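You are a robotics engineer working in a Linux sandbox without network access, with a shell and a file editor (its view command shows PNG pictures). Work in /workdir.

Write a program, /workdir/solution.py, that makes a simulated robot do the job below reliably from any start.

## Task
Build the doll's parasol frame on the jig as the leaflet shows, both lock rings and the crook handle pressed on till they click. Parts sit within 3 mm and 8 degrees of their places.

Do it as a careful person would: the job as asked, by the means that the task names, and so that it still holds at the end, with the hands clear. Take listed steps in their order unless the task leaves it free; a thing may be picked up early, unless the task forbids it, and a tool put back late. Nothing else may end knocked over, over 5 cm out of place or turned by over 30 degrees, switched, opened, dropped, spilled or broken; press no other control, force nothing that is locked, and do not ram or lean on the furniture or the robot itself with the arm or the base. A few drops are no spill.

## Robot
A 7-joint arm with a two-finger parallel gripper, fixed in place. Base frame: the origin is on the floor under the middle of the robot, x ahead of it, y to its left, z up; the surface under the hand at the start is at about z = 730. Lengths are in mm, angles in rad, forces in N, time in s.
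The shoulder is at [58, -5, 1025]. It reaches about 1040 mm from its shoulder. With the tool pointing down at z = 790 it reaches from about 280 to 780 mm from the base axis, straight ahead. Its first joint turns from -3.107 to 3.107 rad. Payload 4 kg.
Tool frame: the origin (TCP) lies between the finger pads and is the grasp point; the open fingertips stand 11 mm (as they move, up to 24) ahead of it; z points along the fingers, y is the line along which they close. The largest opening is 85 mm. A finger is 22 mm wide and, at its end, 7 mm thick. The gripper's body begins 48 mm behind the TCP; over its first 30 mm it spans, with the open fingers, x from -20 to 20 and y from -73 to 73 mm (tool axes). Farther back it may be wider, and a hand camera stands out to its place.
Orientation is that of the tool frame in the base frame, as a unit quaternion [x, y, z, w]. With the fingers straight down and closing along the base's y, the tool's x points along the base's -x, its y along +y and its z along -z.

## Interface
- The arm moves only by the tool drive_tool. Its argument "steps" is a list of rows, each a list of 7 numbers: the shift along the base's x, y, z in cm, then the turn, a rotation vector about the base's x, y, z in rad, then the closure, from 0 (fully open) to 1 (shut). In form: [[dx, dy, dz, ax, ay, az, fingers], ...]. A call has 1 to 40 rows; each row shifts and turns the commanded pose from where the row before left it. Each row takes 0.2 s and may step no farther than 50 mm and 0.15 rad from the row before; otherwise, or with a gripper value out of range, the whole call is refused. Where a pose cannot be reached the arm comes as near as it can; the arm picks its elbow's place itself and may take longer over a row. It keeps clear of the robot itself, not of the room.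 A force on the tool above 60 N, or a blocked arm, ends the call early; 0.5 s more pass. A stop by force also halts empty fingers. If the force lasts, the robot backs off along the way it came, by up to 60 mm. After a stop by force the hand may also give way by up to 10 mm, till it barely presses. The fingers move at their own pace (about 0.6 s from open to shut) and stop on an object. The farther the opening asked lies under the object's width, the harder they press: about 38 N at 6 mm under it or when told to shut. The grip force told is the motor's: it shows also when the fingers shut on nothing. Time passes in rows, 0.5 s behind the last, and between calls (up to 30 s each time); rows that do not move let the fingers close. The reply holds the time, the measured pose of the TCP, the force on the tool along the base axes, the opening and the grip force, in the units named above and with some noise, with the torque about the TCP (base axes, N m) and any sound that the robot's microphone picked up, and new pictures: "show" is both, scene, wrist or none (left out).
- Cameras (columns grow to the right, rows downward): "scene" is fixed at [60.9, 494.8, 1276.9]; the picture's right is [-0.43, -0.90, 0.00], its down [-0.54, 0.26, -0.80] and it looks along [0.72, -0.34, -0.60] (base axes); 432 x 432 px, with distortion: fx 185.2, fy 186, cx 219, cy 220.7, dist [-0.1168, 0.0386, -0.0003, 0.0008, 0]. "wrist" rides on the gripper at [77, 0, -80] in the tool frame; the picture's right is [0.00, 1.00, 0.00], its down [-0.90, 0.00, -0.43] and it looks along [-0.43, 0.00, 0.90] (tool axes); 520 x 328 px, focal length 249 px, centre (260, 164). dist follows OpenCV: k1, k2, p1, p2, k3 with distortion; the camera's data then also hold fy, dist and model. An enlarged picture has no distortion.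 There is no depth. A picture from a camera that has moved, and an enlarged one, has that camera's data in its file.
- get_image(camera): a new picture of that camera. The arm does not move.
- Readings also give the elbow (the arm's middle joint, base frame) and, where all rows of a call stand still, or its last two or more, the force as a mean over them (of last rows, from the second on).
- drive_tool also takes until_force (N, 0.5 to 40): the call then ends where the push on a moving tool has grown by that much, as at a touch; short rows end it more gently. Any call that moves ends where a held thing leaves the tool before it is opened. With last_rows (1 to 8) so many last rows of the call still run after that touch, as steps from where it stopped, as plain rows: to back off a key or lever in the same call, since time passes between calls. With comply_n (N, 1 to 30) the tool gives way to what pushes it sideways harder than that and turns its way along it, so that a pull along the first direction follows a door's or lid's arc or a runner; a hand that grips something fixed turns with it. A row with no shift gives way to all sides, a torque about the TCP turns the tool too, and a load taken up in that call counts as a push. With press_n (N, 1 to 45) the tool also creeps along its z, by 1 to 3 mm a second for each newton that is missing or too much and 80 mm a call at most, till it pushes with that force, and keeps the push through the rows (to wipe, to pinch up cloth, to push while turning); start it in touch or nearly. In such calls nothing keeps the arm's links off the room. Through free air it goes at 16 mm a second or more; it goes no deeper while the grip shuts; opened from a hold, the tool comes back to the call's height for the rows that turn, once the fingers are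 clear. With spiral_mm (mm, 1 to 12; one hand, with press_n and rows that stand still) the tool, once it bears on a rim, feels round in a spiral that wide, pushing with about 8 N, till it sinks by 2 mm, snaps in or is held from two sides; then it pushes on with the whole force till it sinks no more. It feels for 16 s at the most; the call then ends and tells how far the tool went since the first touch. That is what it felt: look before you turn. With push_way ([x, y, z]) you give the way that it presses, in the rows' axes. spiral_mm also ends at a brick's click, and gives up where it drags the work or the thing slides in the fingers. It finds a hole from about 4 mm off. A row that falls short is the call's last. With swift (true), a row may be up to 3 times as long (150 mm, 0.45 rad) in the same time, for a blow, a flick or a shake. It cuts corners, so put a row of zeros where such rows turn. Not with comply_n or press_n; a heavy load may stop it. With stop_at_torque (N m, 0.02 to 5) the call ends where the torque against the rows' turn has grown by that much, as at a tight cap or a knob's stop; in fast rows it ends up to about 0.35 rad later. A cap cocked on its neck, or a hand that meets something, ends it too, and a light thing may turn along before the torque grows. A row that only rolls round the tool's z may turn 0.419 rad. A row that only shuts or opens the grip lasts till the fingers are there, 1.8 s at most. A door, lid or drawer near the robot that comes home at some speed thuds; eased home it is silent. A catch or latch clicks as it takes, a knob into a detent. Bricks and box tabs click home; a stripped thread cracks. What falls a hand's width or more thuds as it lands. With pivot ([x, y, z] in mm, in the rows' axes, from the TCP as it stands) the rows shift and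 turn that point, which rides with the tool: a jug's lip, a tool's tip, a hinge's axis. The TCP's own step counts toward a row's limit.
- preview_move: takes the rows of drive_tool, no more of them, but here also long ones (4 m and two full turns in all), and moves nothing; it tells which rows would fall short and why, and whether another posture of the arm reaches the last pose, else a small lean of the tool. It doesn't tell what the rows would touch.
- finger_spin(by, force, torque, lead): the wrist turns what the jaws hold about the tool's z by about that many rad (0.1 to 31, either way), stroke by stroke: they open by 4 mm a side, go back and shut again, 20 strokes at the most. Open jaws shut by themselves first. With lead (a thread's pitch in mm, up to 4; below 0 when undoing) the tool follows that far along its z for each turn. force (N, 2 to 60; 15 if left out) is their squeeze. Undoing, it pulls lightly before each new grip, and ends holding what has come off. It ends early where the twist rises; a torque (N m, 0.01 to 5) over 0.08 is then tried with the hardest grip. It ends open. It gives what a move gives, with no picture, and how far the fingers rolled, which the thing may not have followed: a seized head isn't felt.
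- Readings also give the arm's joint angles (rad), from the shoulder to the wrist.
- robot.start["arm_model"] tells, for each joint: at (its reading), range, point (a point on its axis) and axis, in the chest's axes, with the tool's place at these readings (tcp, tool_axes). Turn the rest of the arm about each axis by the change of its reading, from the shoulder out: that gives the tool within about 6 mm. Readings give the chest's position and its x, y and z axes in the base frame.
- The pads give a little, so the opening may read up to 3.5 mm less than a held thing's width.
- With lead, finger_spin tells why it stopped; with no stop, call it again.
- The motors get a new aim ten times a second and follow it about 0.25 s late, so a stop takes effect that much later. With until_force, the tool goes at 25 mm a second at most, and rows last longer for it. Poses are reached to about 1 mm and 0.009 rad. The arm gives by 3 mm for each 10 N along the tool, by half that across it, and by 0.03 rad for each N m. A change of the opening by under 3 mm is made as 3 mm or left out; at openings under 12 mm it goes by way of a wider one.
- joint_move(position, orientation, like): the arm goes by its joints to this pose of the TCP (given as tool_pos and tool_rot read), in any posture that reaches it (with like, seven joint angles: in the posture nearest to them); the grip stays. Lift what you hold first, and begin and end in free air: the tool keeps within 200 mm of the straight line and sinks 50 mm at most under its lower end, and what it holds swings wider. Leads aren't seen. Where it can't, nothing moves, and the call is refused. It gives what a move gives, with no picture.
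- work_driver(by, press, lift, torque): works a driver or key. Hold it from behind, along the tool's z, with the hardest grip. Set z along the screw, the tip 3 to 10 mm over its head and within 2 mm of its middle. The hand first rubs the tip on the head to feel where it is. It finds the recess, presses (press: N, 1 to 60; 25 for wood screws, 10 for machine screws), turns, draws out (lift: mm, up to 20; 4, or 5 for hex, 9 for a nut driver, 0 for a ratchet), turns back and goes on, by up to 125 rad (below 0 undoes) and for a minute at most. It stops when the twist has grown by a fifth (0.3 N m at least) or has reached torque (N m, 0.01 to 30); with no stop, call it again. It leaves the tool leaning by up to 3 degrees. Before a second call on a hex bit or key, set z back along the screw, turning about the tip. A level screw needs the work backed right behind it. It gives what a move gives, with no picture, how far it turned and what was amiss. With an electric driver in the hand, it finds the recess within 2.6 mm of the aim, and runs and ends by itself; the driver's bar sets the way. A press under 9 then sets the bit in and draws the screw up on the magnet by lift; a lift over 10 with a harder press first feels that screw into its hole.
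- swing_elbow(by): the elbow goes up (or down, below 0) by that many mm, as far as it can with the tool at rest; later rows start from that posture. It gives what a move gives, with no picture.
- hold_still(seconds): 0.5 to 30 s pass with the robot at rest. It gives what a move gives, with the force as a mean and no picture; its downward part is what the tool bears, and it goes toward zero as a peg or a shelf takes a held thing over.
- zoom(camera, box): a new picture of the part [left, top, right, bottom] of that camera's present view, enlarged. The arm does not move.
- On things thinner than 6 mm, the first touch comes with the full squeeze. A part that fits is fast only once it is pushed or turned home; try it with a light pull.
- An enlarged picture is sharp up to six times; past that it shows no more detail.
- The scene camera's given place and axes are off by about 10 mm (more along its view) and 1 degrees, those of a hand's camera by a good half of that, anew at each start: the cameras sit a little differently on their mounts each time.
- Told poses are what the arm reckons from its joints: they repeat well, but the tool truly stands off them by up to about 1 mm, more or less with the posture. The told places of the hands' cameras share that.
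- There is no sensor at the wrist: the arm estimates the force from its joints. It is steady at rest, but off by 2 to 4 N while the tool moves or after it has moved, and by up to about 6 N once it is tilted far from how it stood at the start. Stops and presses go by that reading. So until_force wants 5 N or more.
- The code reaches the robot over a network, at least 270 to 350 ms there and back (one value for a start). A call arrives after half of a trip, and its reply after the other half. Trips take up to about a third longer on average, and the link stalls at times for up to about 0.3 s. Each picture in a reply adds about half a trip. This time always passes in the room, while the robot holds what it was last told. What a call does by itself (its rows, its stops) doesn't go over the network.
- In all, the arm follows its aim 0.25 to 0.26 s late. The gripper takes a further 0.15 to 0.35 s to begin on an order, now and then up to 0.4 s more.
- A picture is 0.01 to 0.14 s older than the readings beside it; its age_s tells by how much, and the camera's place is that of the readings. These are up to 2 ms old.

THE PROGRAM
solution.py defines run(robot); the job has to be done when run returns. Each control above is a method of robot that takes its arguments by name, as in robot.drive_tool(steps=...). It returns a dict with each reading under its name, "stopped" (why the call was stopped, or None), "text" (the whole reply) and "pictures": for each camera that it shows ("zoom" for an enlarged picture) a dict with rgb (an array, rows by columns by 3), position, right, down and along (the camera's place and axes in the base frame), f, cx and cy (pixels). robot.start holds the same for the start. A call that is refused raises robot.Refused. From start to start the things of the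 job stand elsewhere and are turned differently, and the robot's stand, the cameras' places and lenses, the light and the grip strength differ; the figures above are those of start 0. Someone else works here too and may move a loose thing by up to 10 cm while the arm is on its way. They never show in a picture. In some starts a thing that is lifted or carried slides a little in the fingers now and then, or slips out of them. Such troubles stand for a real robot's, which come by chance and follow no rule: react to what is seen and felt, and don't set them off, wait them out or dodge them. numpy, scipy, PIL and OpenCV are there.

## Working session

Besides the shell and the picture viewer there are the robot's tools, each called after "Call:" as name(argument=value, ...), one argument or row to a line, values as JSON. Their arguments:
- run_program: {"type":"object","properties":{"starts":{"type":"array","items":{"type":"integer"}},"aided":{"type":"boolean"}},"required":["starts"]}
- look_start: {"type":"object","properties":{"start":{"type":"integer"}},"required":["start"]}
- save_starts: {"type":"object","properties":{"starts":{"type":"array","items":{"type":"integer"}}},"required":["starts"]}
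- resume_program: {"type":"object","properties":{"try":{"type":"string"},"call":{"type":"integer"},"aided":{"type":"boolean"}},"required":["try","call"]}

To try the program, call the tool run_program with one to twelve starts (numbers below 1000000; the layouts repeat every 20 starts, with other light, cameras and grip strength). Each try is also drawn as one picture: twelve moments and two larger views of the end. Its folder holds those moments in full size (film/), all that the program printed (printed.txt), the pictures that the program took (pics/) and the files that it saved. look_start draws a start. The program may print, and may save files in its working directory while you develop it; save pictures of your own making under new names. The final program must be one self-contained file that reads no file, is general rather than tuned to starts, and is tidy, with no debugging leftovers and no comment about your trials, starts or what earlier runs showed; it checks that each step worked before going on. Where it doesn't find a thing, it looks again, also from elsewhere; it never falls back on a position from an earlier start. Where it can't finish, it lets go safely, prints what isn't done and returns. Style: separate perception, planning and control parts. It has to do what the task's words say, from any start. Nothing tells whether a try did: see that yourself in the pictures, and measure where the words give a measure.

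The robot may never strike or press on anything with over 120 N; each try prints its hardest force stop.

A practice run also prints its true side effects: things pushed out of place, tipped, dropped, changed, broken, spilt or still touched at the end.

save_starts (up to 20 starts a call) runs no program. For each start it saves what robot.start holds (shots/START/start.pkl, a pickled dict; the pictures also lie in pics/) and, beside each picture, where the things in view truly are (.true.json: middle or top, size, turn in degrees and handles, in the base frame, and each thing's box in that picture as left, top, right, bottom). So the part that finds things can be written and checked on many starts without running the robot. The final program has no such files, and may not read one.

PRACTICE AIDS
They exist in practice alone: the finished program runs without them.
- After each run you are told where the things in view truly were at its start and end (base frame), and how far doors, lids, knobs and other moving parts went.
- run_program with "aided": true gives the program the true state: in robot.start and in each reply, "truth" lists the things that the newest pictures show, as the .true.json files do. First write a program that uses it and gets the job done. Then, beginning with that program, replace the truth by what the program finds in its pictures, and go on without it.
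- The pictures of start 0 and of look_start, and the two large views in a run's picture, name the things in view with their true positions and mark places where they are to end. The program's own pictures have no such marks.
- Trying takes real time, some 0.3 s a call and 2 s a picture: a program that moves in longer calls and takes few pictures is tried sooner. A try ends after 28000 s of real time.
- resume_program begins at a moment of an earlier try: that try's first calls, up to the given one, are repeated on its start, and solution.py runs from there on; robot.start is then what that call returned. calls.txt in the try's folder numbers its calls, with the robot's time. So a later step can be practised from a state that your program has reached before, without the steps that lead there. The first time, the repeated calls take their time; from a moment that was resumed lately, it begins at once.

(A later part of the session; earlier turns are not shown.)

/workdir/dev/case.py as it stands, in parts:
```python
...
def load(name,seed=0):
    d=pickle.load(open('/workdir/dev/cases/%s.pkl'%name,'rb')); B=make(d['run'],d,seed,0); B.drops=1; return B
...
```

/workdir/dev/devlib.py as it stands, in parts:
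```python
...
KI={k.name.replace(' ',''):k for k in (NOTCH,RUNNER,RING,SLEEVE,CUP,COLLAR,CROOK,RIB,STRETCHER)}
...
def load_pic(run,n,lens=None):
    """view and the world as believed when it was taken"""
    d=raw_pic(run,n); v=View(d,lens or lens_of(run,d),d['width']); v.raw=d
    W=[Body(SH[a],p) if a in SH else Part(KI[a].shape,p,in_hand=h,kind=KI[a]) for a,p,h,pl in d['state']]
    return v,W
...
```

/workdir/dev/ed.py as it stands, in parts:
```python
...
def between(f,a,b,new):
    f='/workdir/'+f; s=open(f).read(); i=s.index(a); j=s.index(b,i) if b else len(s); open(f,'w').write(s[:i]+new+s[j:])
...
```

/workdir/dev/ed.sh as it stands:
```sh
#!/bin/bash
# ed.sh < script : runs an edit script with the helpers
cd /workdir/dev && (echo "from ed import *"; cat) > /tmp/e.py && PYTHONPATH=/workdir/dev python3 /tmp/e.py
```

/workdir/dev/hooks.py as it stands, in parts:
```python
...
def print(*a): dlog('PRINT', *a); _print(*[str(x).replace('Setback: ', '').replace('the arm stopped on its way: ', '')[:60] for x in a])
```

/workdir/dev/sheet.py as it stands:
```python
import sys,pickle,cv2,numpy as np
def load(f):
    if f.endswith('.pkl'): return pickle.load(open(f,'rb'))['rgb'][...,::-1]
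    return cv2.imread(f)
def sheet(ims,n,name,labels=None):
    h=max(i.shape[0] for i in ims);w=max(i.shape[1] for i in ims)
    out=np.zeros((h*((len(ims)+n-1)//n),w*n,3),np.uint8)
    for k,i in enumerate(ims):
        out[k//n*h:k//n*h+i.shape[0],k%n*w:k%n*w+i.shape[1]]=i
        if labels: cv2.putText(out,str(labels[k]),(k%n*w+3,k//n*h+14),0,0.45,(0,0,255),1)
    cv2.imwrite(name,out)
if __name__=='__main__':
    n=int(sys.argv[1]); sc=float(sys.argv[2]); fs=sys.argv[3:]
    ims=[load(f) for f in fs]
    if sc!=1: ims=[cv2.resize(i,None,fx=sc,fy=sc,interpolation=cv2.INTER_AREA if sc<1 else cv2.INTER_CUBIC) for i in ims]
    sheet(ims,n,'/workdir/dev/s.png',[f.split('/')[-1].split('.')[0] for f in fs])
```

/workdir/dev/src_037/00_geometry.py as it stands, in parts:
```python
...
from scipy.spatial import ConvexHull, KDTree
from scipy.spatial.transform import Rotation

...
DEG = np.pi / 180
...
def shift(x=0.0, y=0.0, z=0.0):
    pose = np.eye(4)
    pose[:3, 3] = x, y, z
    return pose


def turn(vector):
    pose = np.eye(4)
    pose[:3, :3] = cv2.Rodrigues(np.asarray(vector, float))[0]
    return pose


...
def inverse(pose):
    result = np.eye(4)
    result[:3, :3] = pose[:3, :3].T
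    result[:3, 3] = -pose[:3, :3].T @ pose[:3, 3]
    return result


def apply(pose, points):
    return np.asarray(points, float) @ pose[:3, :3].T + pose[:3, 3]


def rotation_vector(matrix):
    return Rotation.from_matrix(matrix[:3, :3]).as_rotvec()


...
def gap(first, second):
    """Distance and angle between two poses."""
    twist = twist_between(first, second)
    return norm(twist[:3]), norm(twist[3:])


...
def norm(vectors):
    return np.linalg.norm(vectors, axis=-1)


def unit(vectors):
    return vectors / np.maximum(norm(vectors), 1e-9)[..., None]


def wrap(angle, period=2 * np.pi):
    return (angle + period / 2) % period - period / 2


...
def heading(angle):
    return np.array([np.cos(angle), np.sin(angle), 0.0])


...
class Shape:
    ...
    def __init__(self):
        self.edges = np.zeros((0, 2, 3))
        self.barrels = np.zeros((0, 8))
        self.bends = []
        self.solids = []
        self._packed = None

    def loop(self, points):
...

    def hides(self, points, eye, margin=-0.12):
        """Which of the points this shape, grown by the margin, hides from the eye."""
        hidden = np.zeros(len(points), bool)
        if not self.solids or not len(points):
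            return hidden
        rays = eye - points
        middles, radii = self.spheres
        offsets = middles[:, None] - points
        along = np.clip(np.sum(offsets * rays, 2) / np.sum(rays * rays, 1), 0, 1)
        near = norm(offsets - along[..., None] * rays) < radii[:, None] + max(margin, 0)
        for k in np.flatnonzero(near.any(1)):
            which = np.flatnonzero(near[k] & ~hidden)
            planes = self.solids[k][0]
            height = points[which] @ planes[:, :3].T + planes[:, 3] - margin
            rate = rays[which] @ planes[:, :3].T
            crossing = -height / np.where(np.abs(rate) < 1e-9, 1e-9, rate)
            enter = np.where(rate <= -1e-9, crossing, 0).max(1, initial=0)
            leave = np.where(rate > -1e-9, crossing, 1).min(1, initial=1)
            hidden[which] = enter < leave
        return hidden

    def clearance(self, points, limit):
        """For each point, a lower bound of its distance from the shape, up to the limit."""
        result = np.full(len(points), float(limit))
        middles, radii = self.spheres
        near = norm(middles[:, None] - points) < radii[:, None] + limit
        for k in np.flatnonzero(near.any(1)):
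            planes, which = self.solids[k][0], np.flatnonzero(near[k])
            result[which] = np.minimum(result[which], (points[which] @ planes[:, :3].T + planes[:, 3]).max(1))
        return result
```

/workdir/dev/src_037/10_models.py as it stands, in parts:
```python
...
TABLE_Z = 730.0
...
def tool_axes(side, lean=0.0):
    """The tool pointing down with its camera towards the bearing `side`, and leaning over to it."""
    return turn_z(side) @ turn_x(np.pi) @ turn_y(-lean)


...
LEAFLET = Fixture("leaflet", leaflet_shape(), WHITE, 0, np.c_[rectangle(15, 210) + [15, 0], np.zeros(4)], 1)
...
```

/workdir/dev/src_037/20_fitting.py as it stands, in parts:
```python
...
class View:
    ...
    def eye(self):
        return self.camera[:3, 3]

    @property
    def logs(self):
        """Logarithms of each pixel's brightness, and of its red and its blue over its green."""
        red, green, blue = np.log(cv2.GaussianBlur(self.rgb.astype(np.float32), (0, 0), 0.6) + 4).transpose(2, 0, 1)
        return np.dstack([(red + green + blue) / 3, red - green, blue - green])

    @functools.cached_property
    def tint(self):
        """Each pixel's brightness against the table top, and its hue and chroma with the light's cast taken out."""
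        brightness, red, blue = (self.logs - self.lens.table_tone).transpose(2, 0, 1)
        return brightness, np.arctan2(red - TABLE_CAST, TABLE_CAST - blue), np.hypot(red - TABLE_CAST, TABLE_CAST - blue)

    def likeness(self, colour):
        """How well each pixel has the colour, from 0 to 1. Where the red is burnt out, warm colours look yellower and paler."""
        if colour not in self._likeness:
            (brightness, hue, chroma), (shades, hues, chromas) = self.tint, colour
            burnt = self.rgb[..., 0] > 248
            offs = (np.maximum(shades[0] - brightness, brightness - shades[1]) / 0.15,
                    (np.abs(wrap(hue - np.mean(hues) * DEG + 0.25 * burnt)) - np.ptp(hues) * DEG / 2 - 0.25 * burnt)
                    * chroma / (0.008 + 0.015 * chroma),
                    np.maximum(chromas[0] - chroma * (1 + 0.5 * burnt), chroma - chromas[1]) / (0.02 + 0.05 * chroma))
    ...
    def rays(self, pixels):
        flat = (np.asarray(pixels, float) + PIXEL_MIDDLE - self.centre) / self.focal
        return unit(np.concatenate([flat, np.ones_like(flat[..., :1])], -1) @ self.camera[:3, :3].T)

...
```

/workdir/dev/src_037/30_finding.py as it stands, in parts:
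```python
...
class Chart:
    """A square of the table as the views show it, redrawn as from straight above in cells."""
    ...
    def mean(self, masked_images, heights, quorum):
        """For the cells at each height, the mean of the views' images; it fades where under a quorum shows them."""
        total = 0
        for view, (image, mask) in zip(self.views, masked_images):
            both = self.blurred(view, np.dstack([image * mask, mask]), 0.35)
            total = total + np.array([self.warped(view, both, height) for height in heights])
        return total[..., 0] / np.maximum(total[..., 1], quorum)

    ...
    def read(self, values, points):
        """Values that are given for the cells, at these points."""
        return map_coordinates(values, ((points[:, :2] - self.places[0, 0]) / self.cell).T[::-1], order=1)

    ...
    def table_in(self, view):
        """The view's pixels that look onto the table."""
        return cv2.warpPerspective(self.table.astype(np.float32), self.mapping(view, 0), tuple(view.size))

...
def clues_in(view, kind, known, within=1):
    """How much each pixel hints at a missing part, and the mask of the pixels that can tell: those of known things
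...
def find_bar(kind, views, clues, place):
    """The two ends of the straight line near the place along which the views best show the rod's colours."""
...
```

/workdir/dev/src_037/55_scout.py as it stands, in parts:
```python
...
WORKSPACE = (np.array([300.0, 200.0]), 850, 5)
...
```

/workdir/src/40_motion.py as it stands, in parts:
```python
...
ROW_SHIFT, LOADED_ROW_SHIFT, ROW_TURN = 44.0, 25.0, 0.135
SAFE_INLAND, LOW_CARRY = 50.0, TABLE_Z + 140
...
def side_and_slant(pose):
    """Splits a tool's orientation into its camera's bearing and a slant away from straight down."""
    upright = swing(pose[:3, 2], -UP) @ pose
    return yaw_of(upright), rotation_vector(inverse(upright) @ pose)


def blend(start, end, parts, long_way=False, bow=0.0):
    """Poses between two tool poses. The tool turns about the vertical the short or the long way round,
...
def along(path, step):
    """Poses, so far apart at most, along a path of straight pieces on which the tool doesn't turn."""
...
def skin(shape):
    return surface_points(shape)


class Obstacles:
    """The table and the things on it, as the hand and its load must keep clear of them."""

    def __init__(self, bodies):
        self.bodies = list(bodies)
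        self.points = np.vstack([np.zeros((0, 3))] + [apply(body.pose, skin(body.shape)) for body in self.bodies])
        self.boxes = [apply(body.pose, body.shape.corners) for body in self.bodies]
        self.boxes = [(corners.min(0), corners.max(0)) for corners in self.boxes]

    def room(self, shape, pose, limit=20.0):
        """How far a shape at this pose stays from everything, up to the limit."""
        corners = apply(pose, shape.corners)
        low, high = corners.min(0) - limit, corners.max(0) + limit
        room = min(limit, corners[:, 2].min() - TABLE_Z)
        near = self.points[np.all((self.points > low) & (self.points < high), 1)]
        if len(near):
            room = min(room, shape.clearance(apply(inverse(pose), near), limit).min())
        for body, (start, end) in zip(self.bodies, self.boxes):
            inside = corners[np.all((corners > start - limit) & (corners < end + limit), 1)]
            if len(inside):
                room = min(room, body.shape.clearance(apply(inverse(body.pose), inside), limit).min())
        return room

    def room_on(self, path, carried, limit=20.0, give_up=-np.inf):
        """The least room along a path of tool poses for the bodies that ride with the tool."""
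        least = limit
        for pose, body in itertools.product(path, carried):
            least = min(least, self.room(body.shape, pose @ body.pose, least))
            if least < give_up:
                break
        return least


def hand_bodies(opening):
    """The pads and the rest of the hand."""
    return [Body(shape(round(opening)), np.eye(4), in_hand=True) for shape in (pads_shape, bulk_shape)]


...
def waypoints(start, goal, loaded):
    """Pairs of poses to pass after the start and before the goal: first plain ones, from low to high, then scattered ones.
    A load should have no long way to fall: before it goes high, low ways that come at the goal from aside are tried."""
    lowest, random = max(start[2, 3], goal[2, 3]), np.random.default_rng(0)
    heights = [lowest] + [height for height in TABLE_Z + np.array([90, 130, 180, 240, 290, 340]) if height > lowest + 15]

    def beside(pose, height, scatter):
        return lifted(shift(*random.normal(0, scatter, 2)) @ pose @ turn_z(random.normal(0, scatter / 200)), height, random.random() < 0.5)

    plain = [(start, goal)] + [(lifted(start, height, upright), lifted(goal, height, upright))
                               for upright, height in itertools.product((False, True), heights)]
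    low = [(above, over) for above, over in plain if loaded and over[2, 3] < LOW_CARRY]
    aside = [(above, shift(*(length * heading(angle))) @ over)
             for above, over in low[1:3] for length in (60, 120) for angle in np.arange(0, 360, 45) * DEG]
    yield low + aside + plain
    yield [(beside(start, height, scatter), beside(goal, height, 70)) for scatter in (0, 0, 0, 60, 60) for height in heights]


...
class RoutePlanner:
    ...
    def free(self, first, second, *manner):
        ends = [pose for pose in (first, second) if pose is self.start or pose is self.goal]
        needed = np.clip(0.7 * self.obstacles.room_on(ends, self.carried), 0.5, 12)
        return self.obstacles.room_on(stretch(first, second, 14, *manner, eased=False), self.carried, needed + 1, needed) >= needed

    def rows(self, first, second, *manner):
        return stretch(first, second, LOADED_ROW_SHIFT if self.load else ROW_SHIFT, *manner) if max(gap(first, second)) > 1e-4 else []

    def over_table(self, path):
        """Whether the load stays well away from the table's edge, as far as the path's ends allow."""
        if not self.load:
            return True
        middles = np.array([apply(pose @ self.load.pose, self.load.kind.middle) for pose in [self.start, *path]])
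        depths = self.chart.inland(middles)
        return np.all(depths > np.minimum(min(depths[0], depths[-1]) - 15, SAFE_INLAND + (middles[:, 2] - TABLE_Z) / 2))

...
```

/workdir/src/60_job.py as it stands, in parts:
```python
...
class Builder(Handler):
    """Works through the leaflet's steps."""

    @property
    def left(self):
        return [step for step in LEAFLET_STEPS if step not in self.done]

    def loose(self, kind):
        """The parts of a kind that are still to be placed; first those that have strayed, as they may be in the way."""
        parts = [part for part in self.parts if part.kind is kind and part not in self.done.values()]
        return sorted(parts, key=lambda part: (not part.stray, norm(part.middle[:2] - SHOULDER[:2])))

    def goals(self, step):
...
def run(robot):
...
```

```bash
cd /workdir; dev/ed.sh <<'E'
between(O,"class Obstacles:","def hand_bodies",'''class Obstacles:
    """The table and the things on it, as the hand and its load must keep clear of them."""

    def __init__(self, bodies):
        self.bodies = list(bodies)
        self.skins = [apply(body.pose, skin(body.shape)) for body in self.bodies]
        self.points = np.vstack([np.zeros((0, 3)), *self.skins])
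        self.boxes = np.reshape([(points.min(0), points.max(0)) for points in self.skins], (-1, 2, 3))

    def room(self, shape, pose, limit=20.0):
        """How far a shape at this pose stays from everything, up to the limit."""
        corners = apply(pose, shape.corners)
        low, high = corners.min(0) - limit, corners.max(0) + limit
        room = min(limit, corners[:, 2].min() - TABLE_Z)
        close = np.flatnonzero(np.all((self.boxes[:, 0] < high) & (self.boxes[:, 1] > low), 1))
        if len(close):
            near = between(np.vstack([self.skins[k] for k in close]), low, high)
            room = shape.clearance(apply(inverse(pose), near), limit).min(initial=room)
        for k in close:
            near, body = between(corners, self.boxes[k, 0] - limit, self.boxes[k, 1] + limit), self.bodies[k]
            if len(near):
                room = body.shape.clearance(apply(inverse(body.pose), near), limit).min(initial=room)
        return room

    def room_on(self, path, carried, limit=20.0, give_up=-np.inf):
        """The least room along a path of tool poses for the bodies that ride with the tool."""
        least = limit
        for pose, body in itertools.product([*path[::8], *path[4::8], *path[2::4], *path[1::2]], carried):
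            least = min(least, self.room(body.shape, pose @ body.pose, least))
            if least < give_up:
                break
        return least


''')
sub(G,'''def wrap(angle''','''def between(points, low, high):
    return points[np.all((points > low) & (points < high), 1)]


def wrap(angle''')
sub(G,'''        self.solids = []
        self._packed = None
''','''        self.solids = []
''')
sub(G,'''    @property
    def corners(self):''','''    @functools.cached_property
    def corners(self):''')
between(G,"    @property\n    def spheres","    def hides",'''    @functools.cached_property
    def spheres(self):
        """Middles and radii of spheres round the solids."""
        middles = np.array([(corners.min(0) + corners.max(0)) / 2 for _, corners in self.solids])
        return middles, np.array([norm(corners - middle).max() for (_, corners), middle in zip(self.solids, middles)])

''')
sub(G,"near = norm(middles[:, None] - points) < radii[:, None] + limit","near = cdist(middles, points) < radii[:, None] + limit")
sub(G,"from scipy.spatial.transform","from scipy.spatial.distance import cdist\nfrom scipy.spatial.transform")
sub(O,"    yield low + aside + plain\n","    yield low + aside + plain[len(low):]\n")
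sub(O,"    low = [(above, over) for above, over in plain if loaded and over[2, 3] < LOW_CARRY]\n",
"    plain.sort(key=lambda pair: not (loaded and pair[1][2, 3] < LOW_CARRY))\n    low = [(above, over) for above, over in plain if loaded and over[2, 3] < LOW_CARRY]\n")
E
cd dev; cat > t1.py <<'E'
import cProfile,pstats,sys
sys.argv=['x','037_start12']
cProfile.run(open('routes.py').read(),'/tmp/prof')
pstats.Stats('/tmp/prof').sort_stats('cumtime').print_stats(28)
E
python3 t1.py 2>&1 | cut -c1-170 | tail -62
```

```text
037_start120 26 rib was 159 goal [550.  52. 814.] -> top 84 rows 25 swap False cpu 4.6
037_start120 63 rib was 204 goal [ 461. -390.  788.] -> top 130 rows 57 swap False cpu 10.1
037_start123 26 rib was 160 goal [421. 427. 814.] -> top 130 rows 28 swap False cpu 6.6
037_start123 41 rib was 154 goal [347. 371. 819.] -> top 130 rows 35 swap False cpu 4.5
037_start123 55 stretcher was 207 goal [418. 431. 842.] -> top 112 rows 31 swap False cpu 1.8
037_start126 26 rib was 158 goal [603.  53. 814.] -> top 130 rows 34 swap False cpu 5.8
037_start126 43 rib was 159 goal [544.  87. 814.] -> top 130 rows 30 swap False cpu 5.0
037_start126 64 stretcher was 157 goal [602.  59. 841.] -> top 111 rows 39 swap False cpu 2.7
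037_start127 26 rib was 159 goal [459. 390. 814.] -> top 130 rows 28 swap False cpu 6.2
037_start127 41 rib was 157 goal [383. 332. 815.] -> top 130 rows 34 swap False cpu 5.1
037_start127 56 stretcher was 207 goal [454. 397. 841.] -> top 111 rows 39 swap False cpu 2.2
037_start128 26 rib was 159 goal [553. 102. 813.] -> top 83 rows 25 swap False cpu 4.8
Sat Dec 26 11:21:24 2026    /tmp/prof

         28589761 function calls (28574095 primitive calls) in 64.778 seconds

   Ordered by: cumulative time
   List reduced from 2474 to 28 due to restriction <28>

   ncalls  tottime  percall  cumtime  percall filename:lineno(function)
    419/1    0.018    0.000   64.788   64.788 {built-in method builtins.exec}
       12    0.004    0.000   59.339    4.945 /workdir/src/40_motion.py:258(best)
       24    0.087    0.004   49.719    2.072 /workdir/src/40_motion.py:287(by_rows)
     8657    0.551    0.000   41.831    0.005 /workdir/src/40_motion.py:123(stretch)
    17314    3.985    0.000   35.139    0.002 /workdir/src/40_motion.py:112(blend)
     6900    0.060    0.000   29.634    0.004 /workdir/src/40_motion.py:276(rows)
     2471    0.080    0.000   26.980    0.011 /workdir/src/40_motion.py:271(free)
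   858225    3.032    0.000   14.658    0.000 /workdir/src/00_geometry.py:35(turn)
    34772    0.409    0.000   12.568    0.000 /workdir/src/40_motion.py:106(side_and_slant)
     4942    0.272    0.000   12.446    0.003 /workdir/src/40_motion.py:180(room_on)
   205792    1.736    0.000   12.344    0.000 /workdir/src/10_models.py:160(tool_axes)
    45515    1.357    0.000   12.153    0.000 /workdir/src/40_motion.py:165(room)
    67643    3.184    0.000   10.464    0.000 /workdir/src/00_geometry.py:64(rotation_vector)
   858225    7.715    0.000    7.715    0.000 {Rodrigues}
    32871    0.098    0.000    7.605    0.000 /workdir/src/00_geometry.py:78(gap)
    32871    0.214    0.000    6.694    0.000 /workdir/src/00_geometry.py:73(twist_between)
    34772    0.567    0.000    6.135    0.000 /workdir/src/00_geometry.py:124(swing)
    63755    1.604    0.000    4.198    0.000 /workdir/src/00_geometry.py:275(clearance)
   205829    0.174    0.000    3.798    0.000 /workdir/src/00_geometry.py:41(turn_x)
   206097    0.164    0.000    3.714    0.000 /workdir/src/00_geometry.py:49(turn_z)
   968824    3.673    0.000    3.673    0.000 {method 'reduce' of 'numpy.ufunc' objects}
   205835    0.177    0.000    3.104    0.000 /workdir/src/00_geometry.py:45(turn_y)
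```

```bash
cd /workdir; dev/ed.sh <<'E'
between(O,"def blend(","def along(",'''def blend(start, end, long_way, bow):
    """Gives the poses at any parts of the way between two tool poses. The tool turns about the vertical the short
    or the long way round, and its path bows out to the left by that much."""
    (side0, slant0), (side1, slant1) = side_and_slant(start), side_and_slant(end)
    sweep, chord = wrap(side1 - side0), end[:3, 3] - start[:3, 3]
    sweep -= long_way * 2 * np.pi * np.sign(sweep)
    aside = bow * unit(np.array([-chord[1], chord[0], 0]))
    return lambda parts: [shift(*(start[:3, 3] + part * chord + 4 * part * (1 - part) * aside))
                          @ turn(np.pi * heading((side0 + part * sweep) / 2)) @ turn(slant0 + part * (slant1 - slant0))
                          for part in parts]


def stretch(start, end, row_shift=ROW_SHIFT, long_way=False, bow=0.0, eased=True):
    """The poses of the rows from one pose to another, starting and ending gently."""
    poses_at = blend(start, end, long_way, bow)
    probe = poses_at((0, 0.02, 0.5, 0.52, 0.98, 1))
    full = max(50 * np.max([np.divide(gap(a, b), (row_shift, ROW_TURN)) for a, b in zip(probe[::2], probe[1::2])]), 0.01)
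    count = int(np.ceil(full + 1.5 * eased))
    speeds = np.minimum(1, (np.minimum(np.arange(count), np.arange(count)[::-1]) + 1) / 2.5) if eased else np.ones(count)
    while speeds.max() * full > speeds.sum():
        speeds = np.insert(speeds, len(speeds) // 2, speeds.max())
    return poses_at(np.cumsum(speeds) / speeds.sum())


''')
sub(G,"    return Rotation.from_matrix(matrix[:3, :3]).as_rotvec()","    return cv2.Rodrigues(matrix[:3, :3])[0].ravel()")
between(O,"            if bow and not (self.load","                arrived, on_way",'''            if (bow and not (self.load and above[2, 3] < LOW_CARRY)) or not self.free(above, over, long_way, bow):
                continue
            path = self.rows(self.start, above) + self.rows(above, over, long_way, bow) + self.rows(over, self.goal)
            if self.over_table(path):
''')
E
cd dev; cat > t2.py <<'E'
from devlib import *
r=np.random.default_rng(0); worst=0
for k in range(20000):
    ax=unit(r.normal(size=3)); a=[r.uniform(0,np.pi),np.pi-10**r.uniform(-9,-2),10**r.uniform(-9,-2)][k%3]
    M=turn(ax*a); worst=max(worst,np.abs(turn(rotation_vector(M))-M).max())
print(worst, np.abs(turn(np.pi*heading(0.35))-tool_axes(0.7)).max())
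E
python3 t2.py; python3 t1.py 2>&1 | cut -c1-170 | tail -52 | head -36
```

```text
1.8995819175630924e-05 1.1102230246251565e-16
037_start120 26 rib was 159 goal [550.  52. 814.] -> top 84 rows 25 swap False cpu 2.6
037_start120 63 rib was 204 goal [ 461. -390.  788.] -> top 130 rows 57 swap False cpu 5.0
037_start123 26 rib was 160 goal [421. 427. 814.] -> top 130 rows 28 swap False cpu 2.2
037_start123 41 rib was 154 goal [347. 371. 819.] -> top 130 rows 35 swap False cpu 3.3
037_start123 55 stretcher was 207 goal [418. 431. 842.] -> top 112 rows 31 swap False cpu 1.3
037_start126 26 rib was 158 goal [603.  53. 814.] -> top 130 rows 34 swap False cpu 3.1
037_start126 43 rib was 159 goal [544.  87. 814.] -> top 130 rows 30 swap False cpu 3.2
037_start126 64 stretcher was 157 goal [602.  59. 841.] -> top 111 rows 39 swap False cpu 1.8
037_start127 26 rib was 159 goal [459. 390. 814.] -> top 130 rows 28 swap False cpu 3.7
037_start127 41 rib was 157 goal [383. 332. 815.] -> top 130 rows 34 swap False cpu 4.5
037_start127 56 stretcher was 207 goal [454. 397. 841.] -> top 111 rows 39 swap False cpu 1.1
037_start128 26 rib was 159 goal [553. 102. 813.] -> top 83 rows 25 swap False cpu 1.3
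Sat Dec 26 11:22:30 2026    /tmp/prof

         17790746 function calls (17775080 primitive calls) in 36.681 seconds

   Ordered by: cumulative time
   List reduced from 2475 to 28 due to restriction <28>

   ncalls  tottime  percall  cumtime  percall filename:lineno(function)
    419/1    0.012    0.000   36.691   36.691 {built-in method builtins.exec}
       12    0.004    0.000   32.605    2.717 /workdir/src/40_motion.py:260(best)
     3379    0.089    0.000   29.620    0.009 /workdir/src/40_motion.py:273(free)
       24    0.021    0.001   26.231    1.093 /workdir/src/40_motion.py:289(by_rows)
     6758    0.397    0.000   19.233    0.003 /workdir/src/40_motion.py:182(room_on)
    97467    2.174    0.000   18.802    0.000 /workdir/src/40_motion.py:167(room)
     4128    0.175    0.000   11.573    0.003 /workdir/src/40_motion.py:124(stretch)
     8256    2.578    0.000    7.999    0.001 /workdir/src/40_motion.py:119(<lambda>)
   119237    2.127    0.000    5.899    0.000 /workdir/src/00_geometry.py:275(clearance)
   125387    2.457    0.000    4.843    0.000 /workdir/src/00_geometry.py:96(between)
   304109    0.938    0.000    4.476    0.000 /workdir/src/00_geometry.py:35(turn)
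   946291    4.131    0.000    4.131    0.000 {method 'reduce' of 'numpy.ufunc' objects}
   325703    2.960    0.000    2.960    0.000 {Rodrigues}
     4128    0.083    0.000    2.120    0.001 /workdir/src/40_motion.py:112(blend)
```

```bash
cd /workdir; cat dev/searches.py; cd dev; python3 - <<'E'
import pickle,numpy as np
S=pickle.load(open('searches.pkl','rb'))
for s in S:
    if s[3][2]>700 and not s[0].startswith('023_start6'): print(s[0],s[1][0],'..',s[1][-1],s[2],np.round(s[3]),round(s[4]))
E
cat t2.py | head -5; grep -n "overview\|identify\|PRINT\|locate\|polish" ../runs/037_start128/log.txt | cut -c1-150 | sed -n 8,50p
```

```text
"""recorded search episodes: run, pics, kind, truth"""
import glob,re,pickle,numpy as np
out=[]
for r in sorted(glob.glob('/workdir/runs/02[0-7]_*')+glob.glob('/workdir/runs/03[2789]_*')+glob.glob('/workdir/runs/0[4-9]*')):
    try: L=open(r+'/log.txt').read().split('\n')
    except OSError: continue
    wide=[]; last=None; fresh=False
    for l in L:
        m=re.match(r'\s+pic(\d+) #\d+ zoom ([\d.]+)',l)
        if '>> overview' in l or '>> recover' in l or 'track_jig jig' in l: wide=[]
        if m and m.group(2)=='1.0': wide.append(int(m.group(1))); fresh=True
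        m=re.match(r'>> identify (rib|stretcher)',l)
        if m and fresh and len(wide)>=3:
            fresh=False; kind=m.group(1); T={}
            for n in wide:
                d=pickle.load(open(r+'/v%03d.pkl'%n,'rb'))
                for t in d.get('truth') or []:
                    if t['name'].endswith(kind): T[tuple(t['centre'])]=t
            known=[p[:3,3]+p[:3,0]*(72 if kind=='rib' else 42) for a,p,h,pl in d['state'] if a==kind]
            T=[t for c,t in T.items() if all(np.linalg.norm(np.array(c)-k)>9 for k in known)]
            if T: out.append((r.split('/')[-1],wide[:],kind,T[0]['centre'],T[0]['yaw']))
pickle.dump(out,open('/workdir/dev/searches.pkl','wb'))
for o in out: print(o)
021_start3 37 .. 39 rib [171. 727. 757.] 69
021_start3 45 .. 47 rib [462. 499. 778.] 15
021_start3 51 .. 53 rib [462. 499. 778.] 15
022_start0 70 .. 72 stretcher [ 467. -354.  733.] -180
022_start10 33 .. 35 rib [589. 473. 760.] -6
022_start2 64 .. 66 stretcher [ 462. -320.  733.] -180
022_start6 232 .. 234 stretcher [ 510. -422.  739.] -90
022_start6 275 .. 277 stretcher [ 510. -422.  739.] -90
022_start6 296 .. 298 stretcher [ 586. -342.  739.] -90
022_start7 62 .. 64 stretcher [638.  15. 733.] 0
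022_start7 69 .. 71 stretcher [709. -28. 733.] 0
023_start0 43 .. 45 rib [551.  31. 778.] -90
023_start0 61 .. 63 rib [484. 211. 759.] 132
023_start0 104 .. 106 stretcher [656. 243. 733.] -19
023_start0 113 .. 115 stretcher [659. 242. 733.] -16
023_start0 129 .. 131 stretcher [458. 401. 758.] 28
023_start0 147 .. 149 stretcher [350. 361. 734.] -89
023_start0 154 .. 158 stretcher [350. 361. 734.] -89
023_start0 163 .. 165 stretcher [350. 361. 734.] -89
023_start0 172 .. 174 stretcher [350. 361. 734.] -89
023_start0 181 .. 183 stretcher [350. 361. 734.] -89
023_start0 191 .. 193 stretcher [349. 361. 734.] -89
023_start0 198 .. 202 stretcher [349. 361. 734.] -89
023_start15 36 .. 38 rib [152. 698. 762.] 50
023_start15 119 .. 121 stretcher [206. 539. 733.] 59
023_start15 136 .. 138 stretcher [195. 546. 733.] 31
023_start15 146 .. 148 stretcher [-11. 560. 741.] 11
023_start3 35 .. 37 rib [223. 715. 764.] 57
023_start3 115 .. 117 stretcher [149. 598. 755.] 53
023_start3 122 .. 124 stretcher [148. 598. 757.] 59
023_start3 131 .. 133 stretcher [303. 653. 733.] 3
023_start3 150 .. 152 stretcher [ 43. 657. 755.] 44
023_start3 155 .. 159 stretcher [ 43. 657. 755.] 44
023_start3 164 .. 166 stretcher [ 40. 651. 755.] 47
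024_start3 1 .. 11 stretcher [ 39. 679. 755.] 55
025_start5 84 .. 86 stretcher [506. 144. 801.] -150
025_start5 91 .. 95 stretcher [506. 144. 801.] -150
025_start5 102 .. 104 stretcher [506. 144. 801.] -150
025_start5 109 .. 113 stretcher [506. 144. 801.] -150
025_start5 122 .. 124 stretcher [506. 144. 801.] -150
025_start5 130 .. 134 stretcher [506. 144. 801.] -150
025_start5 146 .. 148 stretcher [506. 144. 801.] -150
025_start5 153 .. 157 stretcher [506. 144. 801.] -150
025_start5 171 .. 173 stretcher [506. 144. 801.] -150
025_start8 64 .. 66 stretcher [597. 144. 801.] -30
025_start8 71 .. 75 stretcher [597. 144. 801.] -30
025_start8 100 .. 102 stretcher [585. 156. 785.] -18
025_start8 109 .. 113 stretcher [585. 156. 785.] -18
025_start8 133 .. 135 stretcher [585. 156. 785.] -19
025_start8 140 .. 144 stretcher [585. 156. 785.] -19
025_start8 159 .. 161 stretcher [458. 386. 755.] -176
025_start8 167 .. 171 stretcher [458. 386. 755.] -176
025_start8 184 .. 186 stretcher [585. 156. 785.] -19
025_start8 192 .. 196 stretcher [585. 156. 785.] -19
025_start8 206 .. 208 stretcher [458. 386. 755.] -176
025_start8 214 .. 218 stretcher [458. 386. 755.] -176
026_start14 56 .. 58 stretcher [450. 406. 755.] 9
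027_start10 44 .. 46 rib [503. 421. 763.] -15
027_start12 70 .. 72 stretcher [ 77. 612. 755.] 46
027_start12 80 .. 82 stretcher [ 68. 622. 755.] 43
027_start18 86 .. 88 stretcher [476. 580. 755.] 2
027_start3 74 .. 76 stretcher [ 66. 632. 755.] 53
032_start102 40 .. 42 rib [610. 408. 747.] 51
032_start102 71 .. 73 stretcher [482. 406. 756.] -3
032_start102 78 .. 80 stretcher [488. 367. 733.] 16
032_start102 97 .. 99 stretcher [484. 530. 755.] -6
032_start117 37 .. 39 rib [247. 598. 738.] 47
037_start120 42 .. 44 rib [547. 518. 752.] -13
037_start126 80 .. 82 stretcher [525. 554. 755.] -12
037_start128 42 .. 44 rib [552. 608. 741.] 27
037_start128 49 .. 53 rib [552. 608. 741.] 27
037_start128 59 .. 61 rib [552. 608. 741.] 27
037_start128 68 .. 71 rib [552. 608. 741.] 27
037_start128 78 .. 80 rib [552. 608. 741.] 27
037_start128 86 .. 89 rib [552. 608. 741.] 27
037_start128 98 .. 100 rib [552. 608. 741.] 27
037_start128 105 .. 107 rib [552. 608. 741.] 27
037_start128 116 .. 118 rib [552. 608. 741.] 27
037_start128 125 .. 128 rib [552. 608. 741.] 27
037_start128 139 .. 141 rib [552. 608. 741.] 27
037_start128 146 .. 148 rib [552. 608. 741.] 27
037_start128 157 .. 159 rib [552. 608. 741.] 27
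037_start128 164 .. 167 rib [552. 608. 741.] 27
037_start133 27 .. 29 rib [574. 391. 760.] -4
from devlib import *
r=np.random.default_rng(0); worst=0
for k in range(20000):
    ax=unit(r.normal(size=3)); a=[r.uniform(0,np.pi),np.pi-10**r.uniform(-9,-2),10**r.uniform(-9,-2)][k%3]
    M=turn(ax*a); worst=max(worst,np.abs(turn(rotation_vector(M))-M).max())
56:>> identify tip cup [[470.0, -250.0, 734.0]]
61:fit10 locate tip cup FOUND mid [ 467.72 -249.41  736.8 ] up [ 0.01 -0.    1.  ] cpu 2.0 | 1.10/0.80/0* 1.10/0.80/0 1.10/0.80/0 1.08/0.80/0 1.08/0.7
64:fit11 polish tip cup FOUND mid [ 467.73 -249.39  736.95] up [ 0. -0.  1.] moved 0 cpu 2.2 | 1.09/0.79 rival 0.74/32
222:PRINT Setback: the arm stopped on its way: stopped in row 9: the held thing left the tool; the commanded pose is now the measured one
239:>> identify rib [[652.0, 462.0, 791.0], [679.0, 601.0, 733.0]]
246:fit38 locate rib none mid [679.49 524.22 741.61] up [-0.1   0.02 -0.99] cpu 1.7 | 0.37/0.17/0 0.37/0.18/16 0.36/0.17/3 0.34/0.17/21 0.29/0.10/15 0
247:>> identify rib [[680.0, 601.0, 731.0], [652.0, 463.0, 792.0]]
254:fit39 locate rib none mid [680.29 533.24 749.12] up [-0.19  0.95  0.24] cpu 1.7 | 0.33/0.15/0 0.32/0.15/2 0.31/0.16/28 0.31/0.15/27 0.24/0.07/11 0
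255:>> overview 
267:>> identify rib [[691.0, 588.0, 731.0], [660.0, 445.0, 778.0]]
273:fit40 locate rib none mid [681.54 521.58 740.79] up [ 0.03 -0.68  0.73] cpu 1.3 | 0.38/0.24/0 0.30/0.05/9 0.29/0.04/22 0.27/0.04/22 0.24/0.03/9 0.
274:>> identify rib [[690.0, 591.0, 731.0], [668.0, 444.0, 764.0]]
281:fit41 locate rib FOUND mid [683.87 522.27 737.07] up [-0.04  0.97  0.24] cpu 1.2 | 0.72/0.55/0* 0.40/0.26/13 0.40/0.26/9 0.34/0.16/20 0.24/0.06/26
285:fit42 polish rib FOUND mid [684.49 506.69 735.51] up [-0.02  0.99  0.17] moved 16 cpu 5.7 | 0.93/0.75 rival 0.93/166 0.89/157
290:PRINT Setback: the rib lies where it can't be gripped
311:fit47 polish stretcher FOUND mid [447.66 557.27 754.89] up [ 0.   -0.02 -1.  ] moved 0 cpu 5.0 | 1.10/0.82 rival 0.97/89 0.97/89
312:>> identify rib [[683.0, 600.0, 731.0], [668.0, 451.0, 765.0]]
317:fit48 locate rib none mid [642.03 541.9  769.45] up [ 0.5  -0.68 -0.53] cpu 1.8 | 0.37/0.16/0 0.36/0.15/24 0.36/0.15/3 0.35/0.14/13 0.35/0.14/19 0
318:>> identify rib [[681.0, 599.0, 732.0], [668.0, 450.0, 766.0]]
323:fit49 locate rib none mid [651.38 549.52 774.92] up [0.52 0.74 0.42] cpu 1.5 | 0.54/0.33/0 0.54/0.32/1 0.43/0.21/26 0.42/0.21/13 0.42/0.21/20 0.40
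324:>> overview 
333:>> identify rib [[567.0, 436.0, 792.0], [694.0, 496.0, 731.0]]
339:fit50 locate rib none mid [643.01 502.02 778.03] up [-0.64 -0.25 -0.72] cpu 1.6 | 0.31/0.13/0 0.30/0.11/23 0.30/0.12/11 0.29/0.11/11 0.29/0.10/22 
340:>> identify rib [[663.0, 593.0, 732.0], [676.0, 440.0, 738.0]]
345:fit51 locate rib none mid [653.63 535.66 766.95] up [0.36 0.79 0.49] cpu 5.7 | 0.48/0.30/0 0.46/0.29/22 0.43/0.25/18 0.40/0.21/14 0.39/0.21/17 0.3
346:>> identify rib [[492.0, -35.0, 732.0], [473.0, -175.0, 793.0]]
351:fit52 locate rib none mid [ 468.71 -180.59  785.41] up [-0.67  0.59  0.45] cpu 107.4 | 0.30/0.11/0 0.29/0.09/13 0.28/0.08/9 0.28/0.09/15 0.27/0.07
354:PRINT Setback: no rib is to be seen
369:>> identify rib [[679.0, 602.0, 732.0], [664.0, 456.0, 777.0]]
375:fit57 locate rib FOUND mid [647.39 543.96 776.99] up [-0.56 -0.74  0.37] cpu 1.6 | 0.52/0.31/0* 0.49/0.29/18 0.44/0.24/16 0.40/0.21/23 0.40/0.19/1
379:fit58 polish rib none mid [644.3  535.03 780.11] up [ 0.53 -0.74 -0.41] moved 162 cpu 9.1 | 0.48/0.31 rival 0.47/24 0.44/17
380:>> identify rib [[679.0, 600.0, 733.0], [664.0, 454.0, 777.0]]
386:fit59 locate rib none mid [637.95 538.23 771.4 ] up [-0.55  0.49 -0.68] cpu 1.9 | 0.37/0.18/0 0.37/0.18/11 0.36/0.18/24 0.35/0.16/15 0.33/0.15/4 0
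387:>> overview 
396:>> identify rib [[620.0, -186.0, 748.0], [622.0, -34.0, 731.0]]
402:fit60 locate rib none mid [ 615.17 -123.6   745.41] up [ 0.06  0.69 -0.72] cpu 1.9 | 0.26/0.10/0 0.26/0.11/25 0.26/0.10/6 0.26/0.10/18 0.26/0.09/2
403:>> identify rib [[435.0, -142.0, 841.0], [423.0, -35.0, 731.0]]
408:fit61 locate rib none mid [ 442.83 -113.54  790.96] up [-0.78  0.5  -0.38] cpu 1.8 | 0.42/0.24/0 0.39/0.22/18 0.39/0.20/17 0.36/0.19/17 0.32/0.13/
409:>> identify rib [[622.0, -46.0, 731.0], [619.0, -197.0, 751.0]]
416:fit62 locate rib none mid [ 615.07 -125.08  742.84] up [ 0.01  0.32 -0.95] cpu 1.9 | 0.28/0.09/0 0.28/0.10/4 0.28/0.09/26 0.28/0.10/4 0.28/0.09/18
417:>> identify rib [[616.0, -196.0, 757.0], [622.0, -45.0, 733.0]]
422:fit63 locate rib none mid [ 586.6  -126.66  738.13] up [-0.01 -0.01 -1.  ] cpu 2.0 | 0.33/0.16/0 0.30/0.13/3 0.29/0.15/18 0.27/0.10/13 0.26/0.12/1
425:PRINT Setback: no rib is to be seen
```

```bash
cd /workdir/dev; cat > spot_eval.py <<'E'
from devlib import *
S=[s for s in pickle.load(open('searches.pkl','rb')) if s[3][2]>700 and not s[0].startswith(('023_start6','024'))]
seen={}; C=[]
for s in S:
    key=(s[0],tuple(np.round(np.array(s[3])/5)),len(s[1])>3)
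    seen[key]=seen.get(key,0)+1
    if seen[key]<=(3 if '128' in s[0] else 1): C.append(s)
if len(sys.argv)>1: C=[s for s in C if any(a in s[0] or a==s[2] for a in sys.argv[1:])]
def setup(s):
    run,pics,kind,c,yaw=s; kind=KI[kind]
    v0,W=load_pic(run,pics[-1]); L=v0.lens
    first=[load_pic(run,k,L)[0] for k in range(1,8)]
    if hasattr(L,'warmth'): calibrate(run,L,W)
    first=[load_pic(run,k,L)[0] for k in range(1,8)]
    big=Chart(first,*WORKSPACE)
    views=[load_pic(run,k,L)[0] for k in pics]
    if len(pics)>3: chart=Chart(views,*WORKSPACE); near=None
    else:
        A=sum(np.eye(3)-np.outer(v.rays([260,110]),v.rays([260,110])) for v in views); b=sum((np.eye(3)-np.outer(v.rays([260,110]),v.rays([260,110])))@v.eye for v in views)
        near=np.linalg.solve(A,b); chart=Chart(views,near,260,3)
    W=[b for b in W if not b.in_hand]
    return kind,W,big,chart,near,np.array(c),yaw*DEG
def calibrate(run,L,W): pass
if __name__=='__main__':
  for s in C:
    kind,W,big,chart,near,c,yaw=setup(s); t=time.process_time()
    known=[b for b in W if isinstance(b,Part) or b.shape is LEAFLET.shape]
    clues=[clues_in(v,kind,known,big.table_in(v)) for v in chart.views]
    spots=chart.spots(kind,clues)
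    def off(p):
        d=(p-c)[:2]; a=np.clip(d@heading(yaw)[:2],-kind.radius,kind.radius); return norm(d-a*heading(yaw)[:2])
    hit=[k for k,(sc,p) in enumerate(spots) if off(p)<18]
    bar=find_bar(kind,chart.views,clues,spots[hit[0]][1]) if hit else None
    print(s[0],s[1][0],len(s[1]),kind.name,c.round(),'rank',hit[0] if hit else '--',' '.join('%.3f%s'%(sc,'*'*(k in hit)) for k,(sc,p) in enumerate(spots[:5])),'bar %.0f'%norm(bar.mean(0)-c) if hit else '','cpu %.1f'%(time.process_time()-t),flush=True)
E
time python3 spot_eval.py > /tmp/spots0.txt; cat /tmp/spots0.txt
```

```text
021_start3 37 3 rib [171. 727. 757.] rank 0 0.224* 0.068 0.066 0.040 0.037 bar 1 cpu 0.7
021_start3 45 3 rib [462. 499. 778.] rank 0 0.210* 0.174* 0.157 0.087 0.083 bar 1 cpu 0.6
022_start0 70 3 stretcher [ 467. -354.  733.] rank 0 0.110* 0.062* 0.030 0.022 0.017 bar 1 cpu 0.5
022_start10 33 3 rib [589. 473. 760.] rank 0 0.216* 0.053 0.049 0.036 0.035 bar 1 cpu 0.6
022_start2 64 3 stretcher [ 462. -320.  733.] rank 0 0.087* 0.039* 0.027 0.023 0.019 bar 4 cpu 0.4
022_start6 232 3 stretcher [ 510. -422.  739.] rank 0 0.181* 0.052* 0.021 0.017 0.015 bar 4 cpu 0.6
022_start6 296 3 stretcher [ 586. -342.  739.] rank 0 0.181* 0.053* 0.034 0.023 0.019 bar 6 cpu 0.4
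022_start7 62 3 stretcher [638.  15. 733.] rank 0 0.100* 0.046* 0.031 0.029 0.022 bar 7 cpu 0.5
022_start7 69 3 stretcher [709. -28. 733.] rank 0 0.140* 0.059* 0.039 0.037 0.037 bar 4 cpu 0.4
023_start0 43 3 rib [551.  31. 778.] rank 0 0.168* 0.144 0.095 0.078 0.068 bar 2 cpu 0.5
023_start0 61 3 rib [484. 211. 759.] rank 0 0.199* 0.182 0.171 0.073 0.057 bar 2 cpu 0.5
023_start0 104 3 stretcher [656. 243. 733.] rank 0 0.137* 0.060 0.047 0.040 0.038 bar 4 cpu 0.5
023_start0 113 3 stretcher [659. 242. 733.] rank 0 0.124* 0.069 0.047 0.046* 0.046 bar 2 cpu 0.4
023_start0 129 3 stretcher [458. 401. 758.] rank 0 0.193* 0.073* 0.046 0.046 0.037 bar 3 cpu 0.4
023_start0 147 3 stretcher [350. 361. 734.] rank 0 0.104* 0.075 0.040 0.038 0.036* bar 2 cpu 0.4
023_start0 154 5 stretcher [350. 361. 734.] rank 0 0.100* 0.060 0.053 0.034* 0.033 bar 43 cpu 0.8
023_start15 36 3 rib [152. 698. 762.] rank 0 0.212* 0.049 0.039 0.029 0.023 bar 2 cpu 0.5
023_start15 119 3 stretcher [206. 539. 733.] rank 0 0.104* 0.062 0.042* 0.039 0.038 bar 3 cpu 0.4
023_start15 136 3 stretcher [195. 546. 733.] rank 0 0.102* 0.083 0.041* 0.039 0.036 bar 3 cpu 0.7
023_start15 146 3 stretcher [-11. 560. 741.] rank 0 0.118* 0.042* 0.036 0.027 0.026 bar 4 cpu 0.7
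023_start3 35 3 rib [223. 715. 764.] rank 0 0.201* 0.191* 0.058 0.054 0.052 bar 3 cpu 0.7
023_start3 115 3 stretcher [149. 598. 755.] rank 0 0.141* 0.053 0.039 0.037 0.034* bar 4 cpu 0.7
023_start3 131 3 stretcher [303. 653. 733.] rank 0 0.119* 0.067* 0.053 0.036 0.031 bar 6 cpu 0.5
023_start3 150 3 stretcher [ 43. 657. 755.] rank 0 0.155* bar 6 cpu 0.5
023_start3 155 5 stretcher [ 43. 657. 755.] rank 0 0.085* 0.059 0.035 0.033 0.028 bar 19 cpu 0.9
023_start3 164 3 stretcher [ 40. 651. 755.] rank 0 0.134* 0.039* 0.033 0.027 0.023 bar 4 cpu 0.5
025_start5 84 3 stretcher [506. 144. 801.] rank 0 0.140* 0.049 0.033 0.033 0.032 bar 5 cpu 0.5
025_start5 91 5 stretcher [506. 144. 801.] rank 0 0.086* 0.048 0.035 0.031 0.030 bar 39 cpu 1.0
025_start8 64 3 stretcher [597. 144. 801.] rank 0 0.142* 0.040 0.036 0.035 0.033 bar 4 cpu 0.6
025_start8 71 5 stretcher [597. 144. 801.] rank 0 0.150* 0.048 0.035 0.034 0.029 bar 13 cpu 1.0
025_start8 100 3 stretcher [585. 156. 785.] rank 0 0.094* 0.046 0.043 0.040 0.040 bar 19 cpu 0.6
025_start8 109 5 stretcher [585. 156. 785.] rank -- 0.097 0.040 0.036 0.034 0.032  cpu 0.9
025_start8 159 3 stretcher [458. 386. 755.] rank -- 0.120 0.047 0.042 0.041 0.039  cpu 0.5
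025_start8 167 5 stretcher [458. 386. 755.] rank -- 0.084 0.047 0.032 0.030 0.030  cpu 0.9
026_start14 56 3 stretcher [450. 406. 755.] rank 0 0.137* 0.065* 0.044 0.042 0.035 bar 4 cpu 0.6
027_start10 44 3 rib [503. 421. 763.] rank 0 0.183* 0.107 0.075 0.040 0.038 bar 2 cpu 0.6
027_start12 70 3 stretcher [ 77. 612. 755.] rank 0 0.114* 0.071* 0.048 0.045 0.040 bar 4 cpu 0.7
027_start12 80 3 stretcher [ 68. 622. 755.] rank 0 0.131* 0.047 0.046* 0.046 0.043 bar 4 cpu 0.6
027_start18 86 3 stretcher [476. 580. 755.] rank 0 0.099* 0.046 0.034 0.030 0.029 bar 27 cpu 0.4
027_start3 74 3 stretcher [ 66. 632. 755.] rank 0 0.149* 0.046 0.039 0.036 0.035 bar 4 cpu 0.6
032_start102 40 3 rib [610. 408. 747.] rank 0 0.365* 0.063 0.042 0.036 0.034 bar 5 cpu 0.6
032_start102 71 3 stretcher [482. 406. 756.] rank 0 0.140* 0.071* 0.056 0.046 0.042 bar 3 cpu 0.6
032_start102 78 3 stretcher [488. 367. 733.] rank 0 0.105* 0.075 0.056* 0.040 0.037 bar 2 cpu 0.6
032_start102 97 3 stretcher [484. 530. 755.] rank 0 0.148* 0.057* 0.040 0.032 0.028 bar 4 cpu 0.5
032_start117 37 3 rib [247. 598. 738.] rank 0 0.217* 0.074 0.062 0.052 0.051 bar 2 cpu 0.7
037_start120 42 3 rib [547. 518. 752.] rank 0 0.318* 0.046 0.041 0.031 0.027 bar 3 cpu 0.6
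037_start126 80 3 stretcher [525. 554. 755.] rank 0 0.144* 0.067 0.028 0.019 0.017 bar 4 cpu 0.6
037_start128 42 3 rib [552. 608. 741.] rank 2 0.361 0.285 0.246* 0.129 0.068 bar 5 cpu 0.7
037_start128 49 5 rib [552. 608. 741.] rank 5 0.380 0.336 0.325 0.311 0.255 bar 3 cpu 1.5
037_start128 59 3 rib [552. 608. 741.] rank -- 0.393 0.319 0.034 0.026 0.025  cpu 0.3
037_start128 68 4 rib [552. 608. 741.] rank -- 0.347 0.317 0.295 0.267 0.238  cpu 0.8
037_start128 78 3 rib [552. 608. 741.] rank -- 0.042 0.036 0.031 0.021 0.019  cpu 0.3
037_start128 86 4 rib [552. 608. 741.] rank -- 0.281 0.257 0.242 0.221 0.171  cpu 0.8
037_start133 27 3 rib [574. 391. 760.] rank 0 0.243* 0.079 0.047 0.045 0.042 bar 1 cpu 0.7
real	0m43.237s
user	0m42.815s
sys	0m1.846s
```

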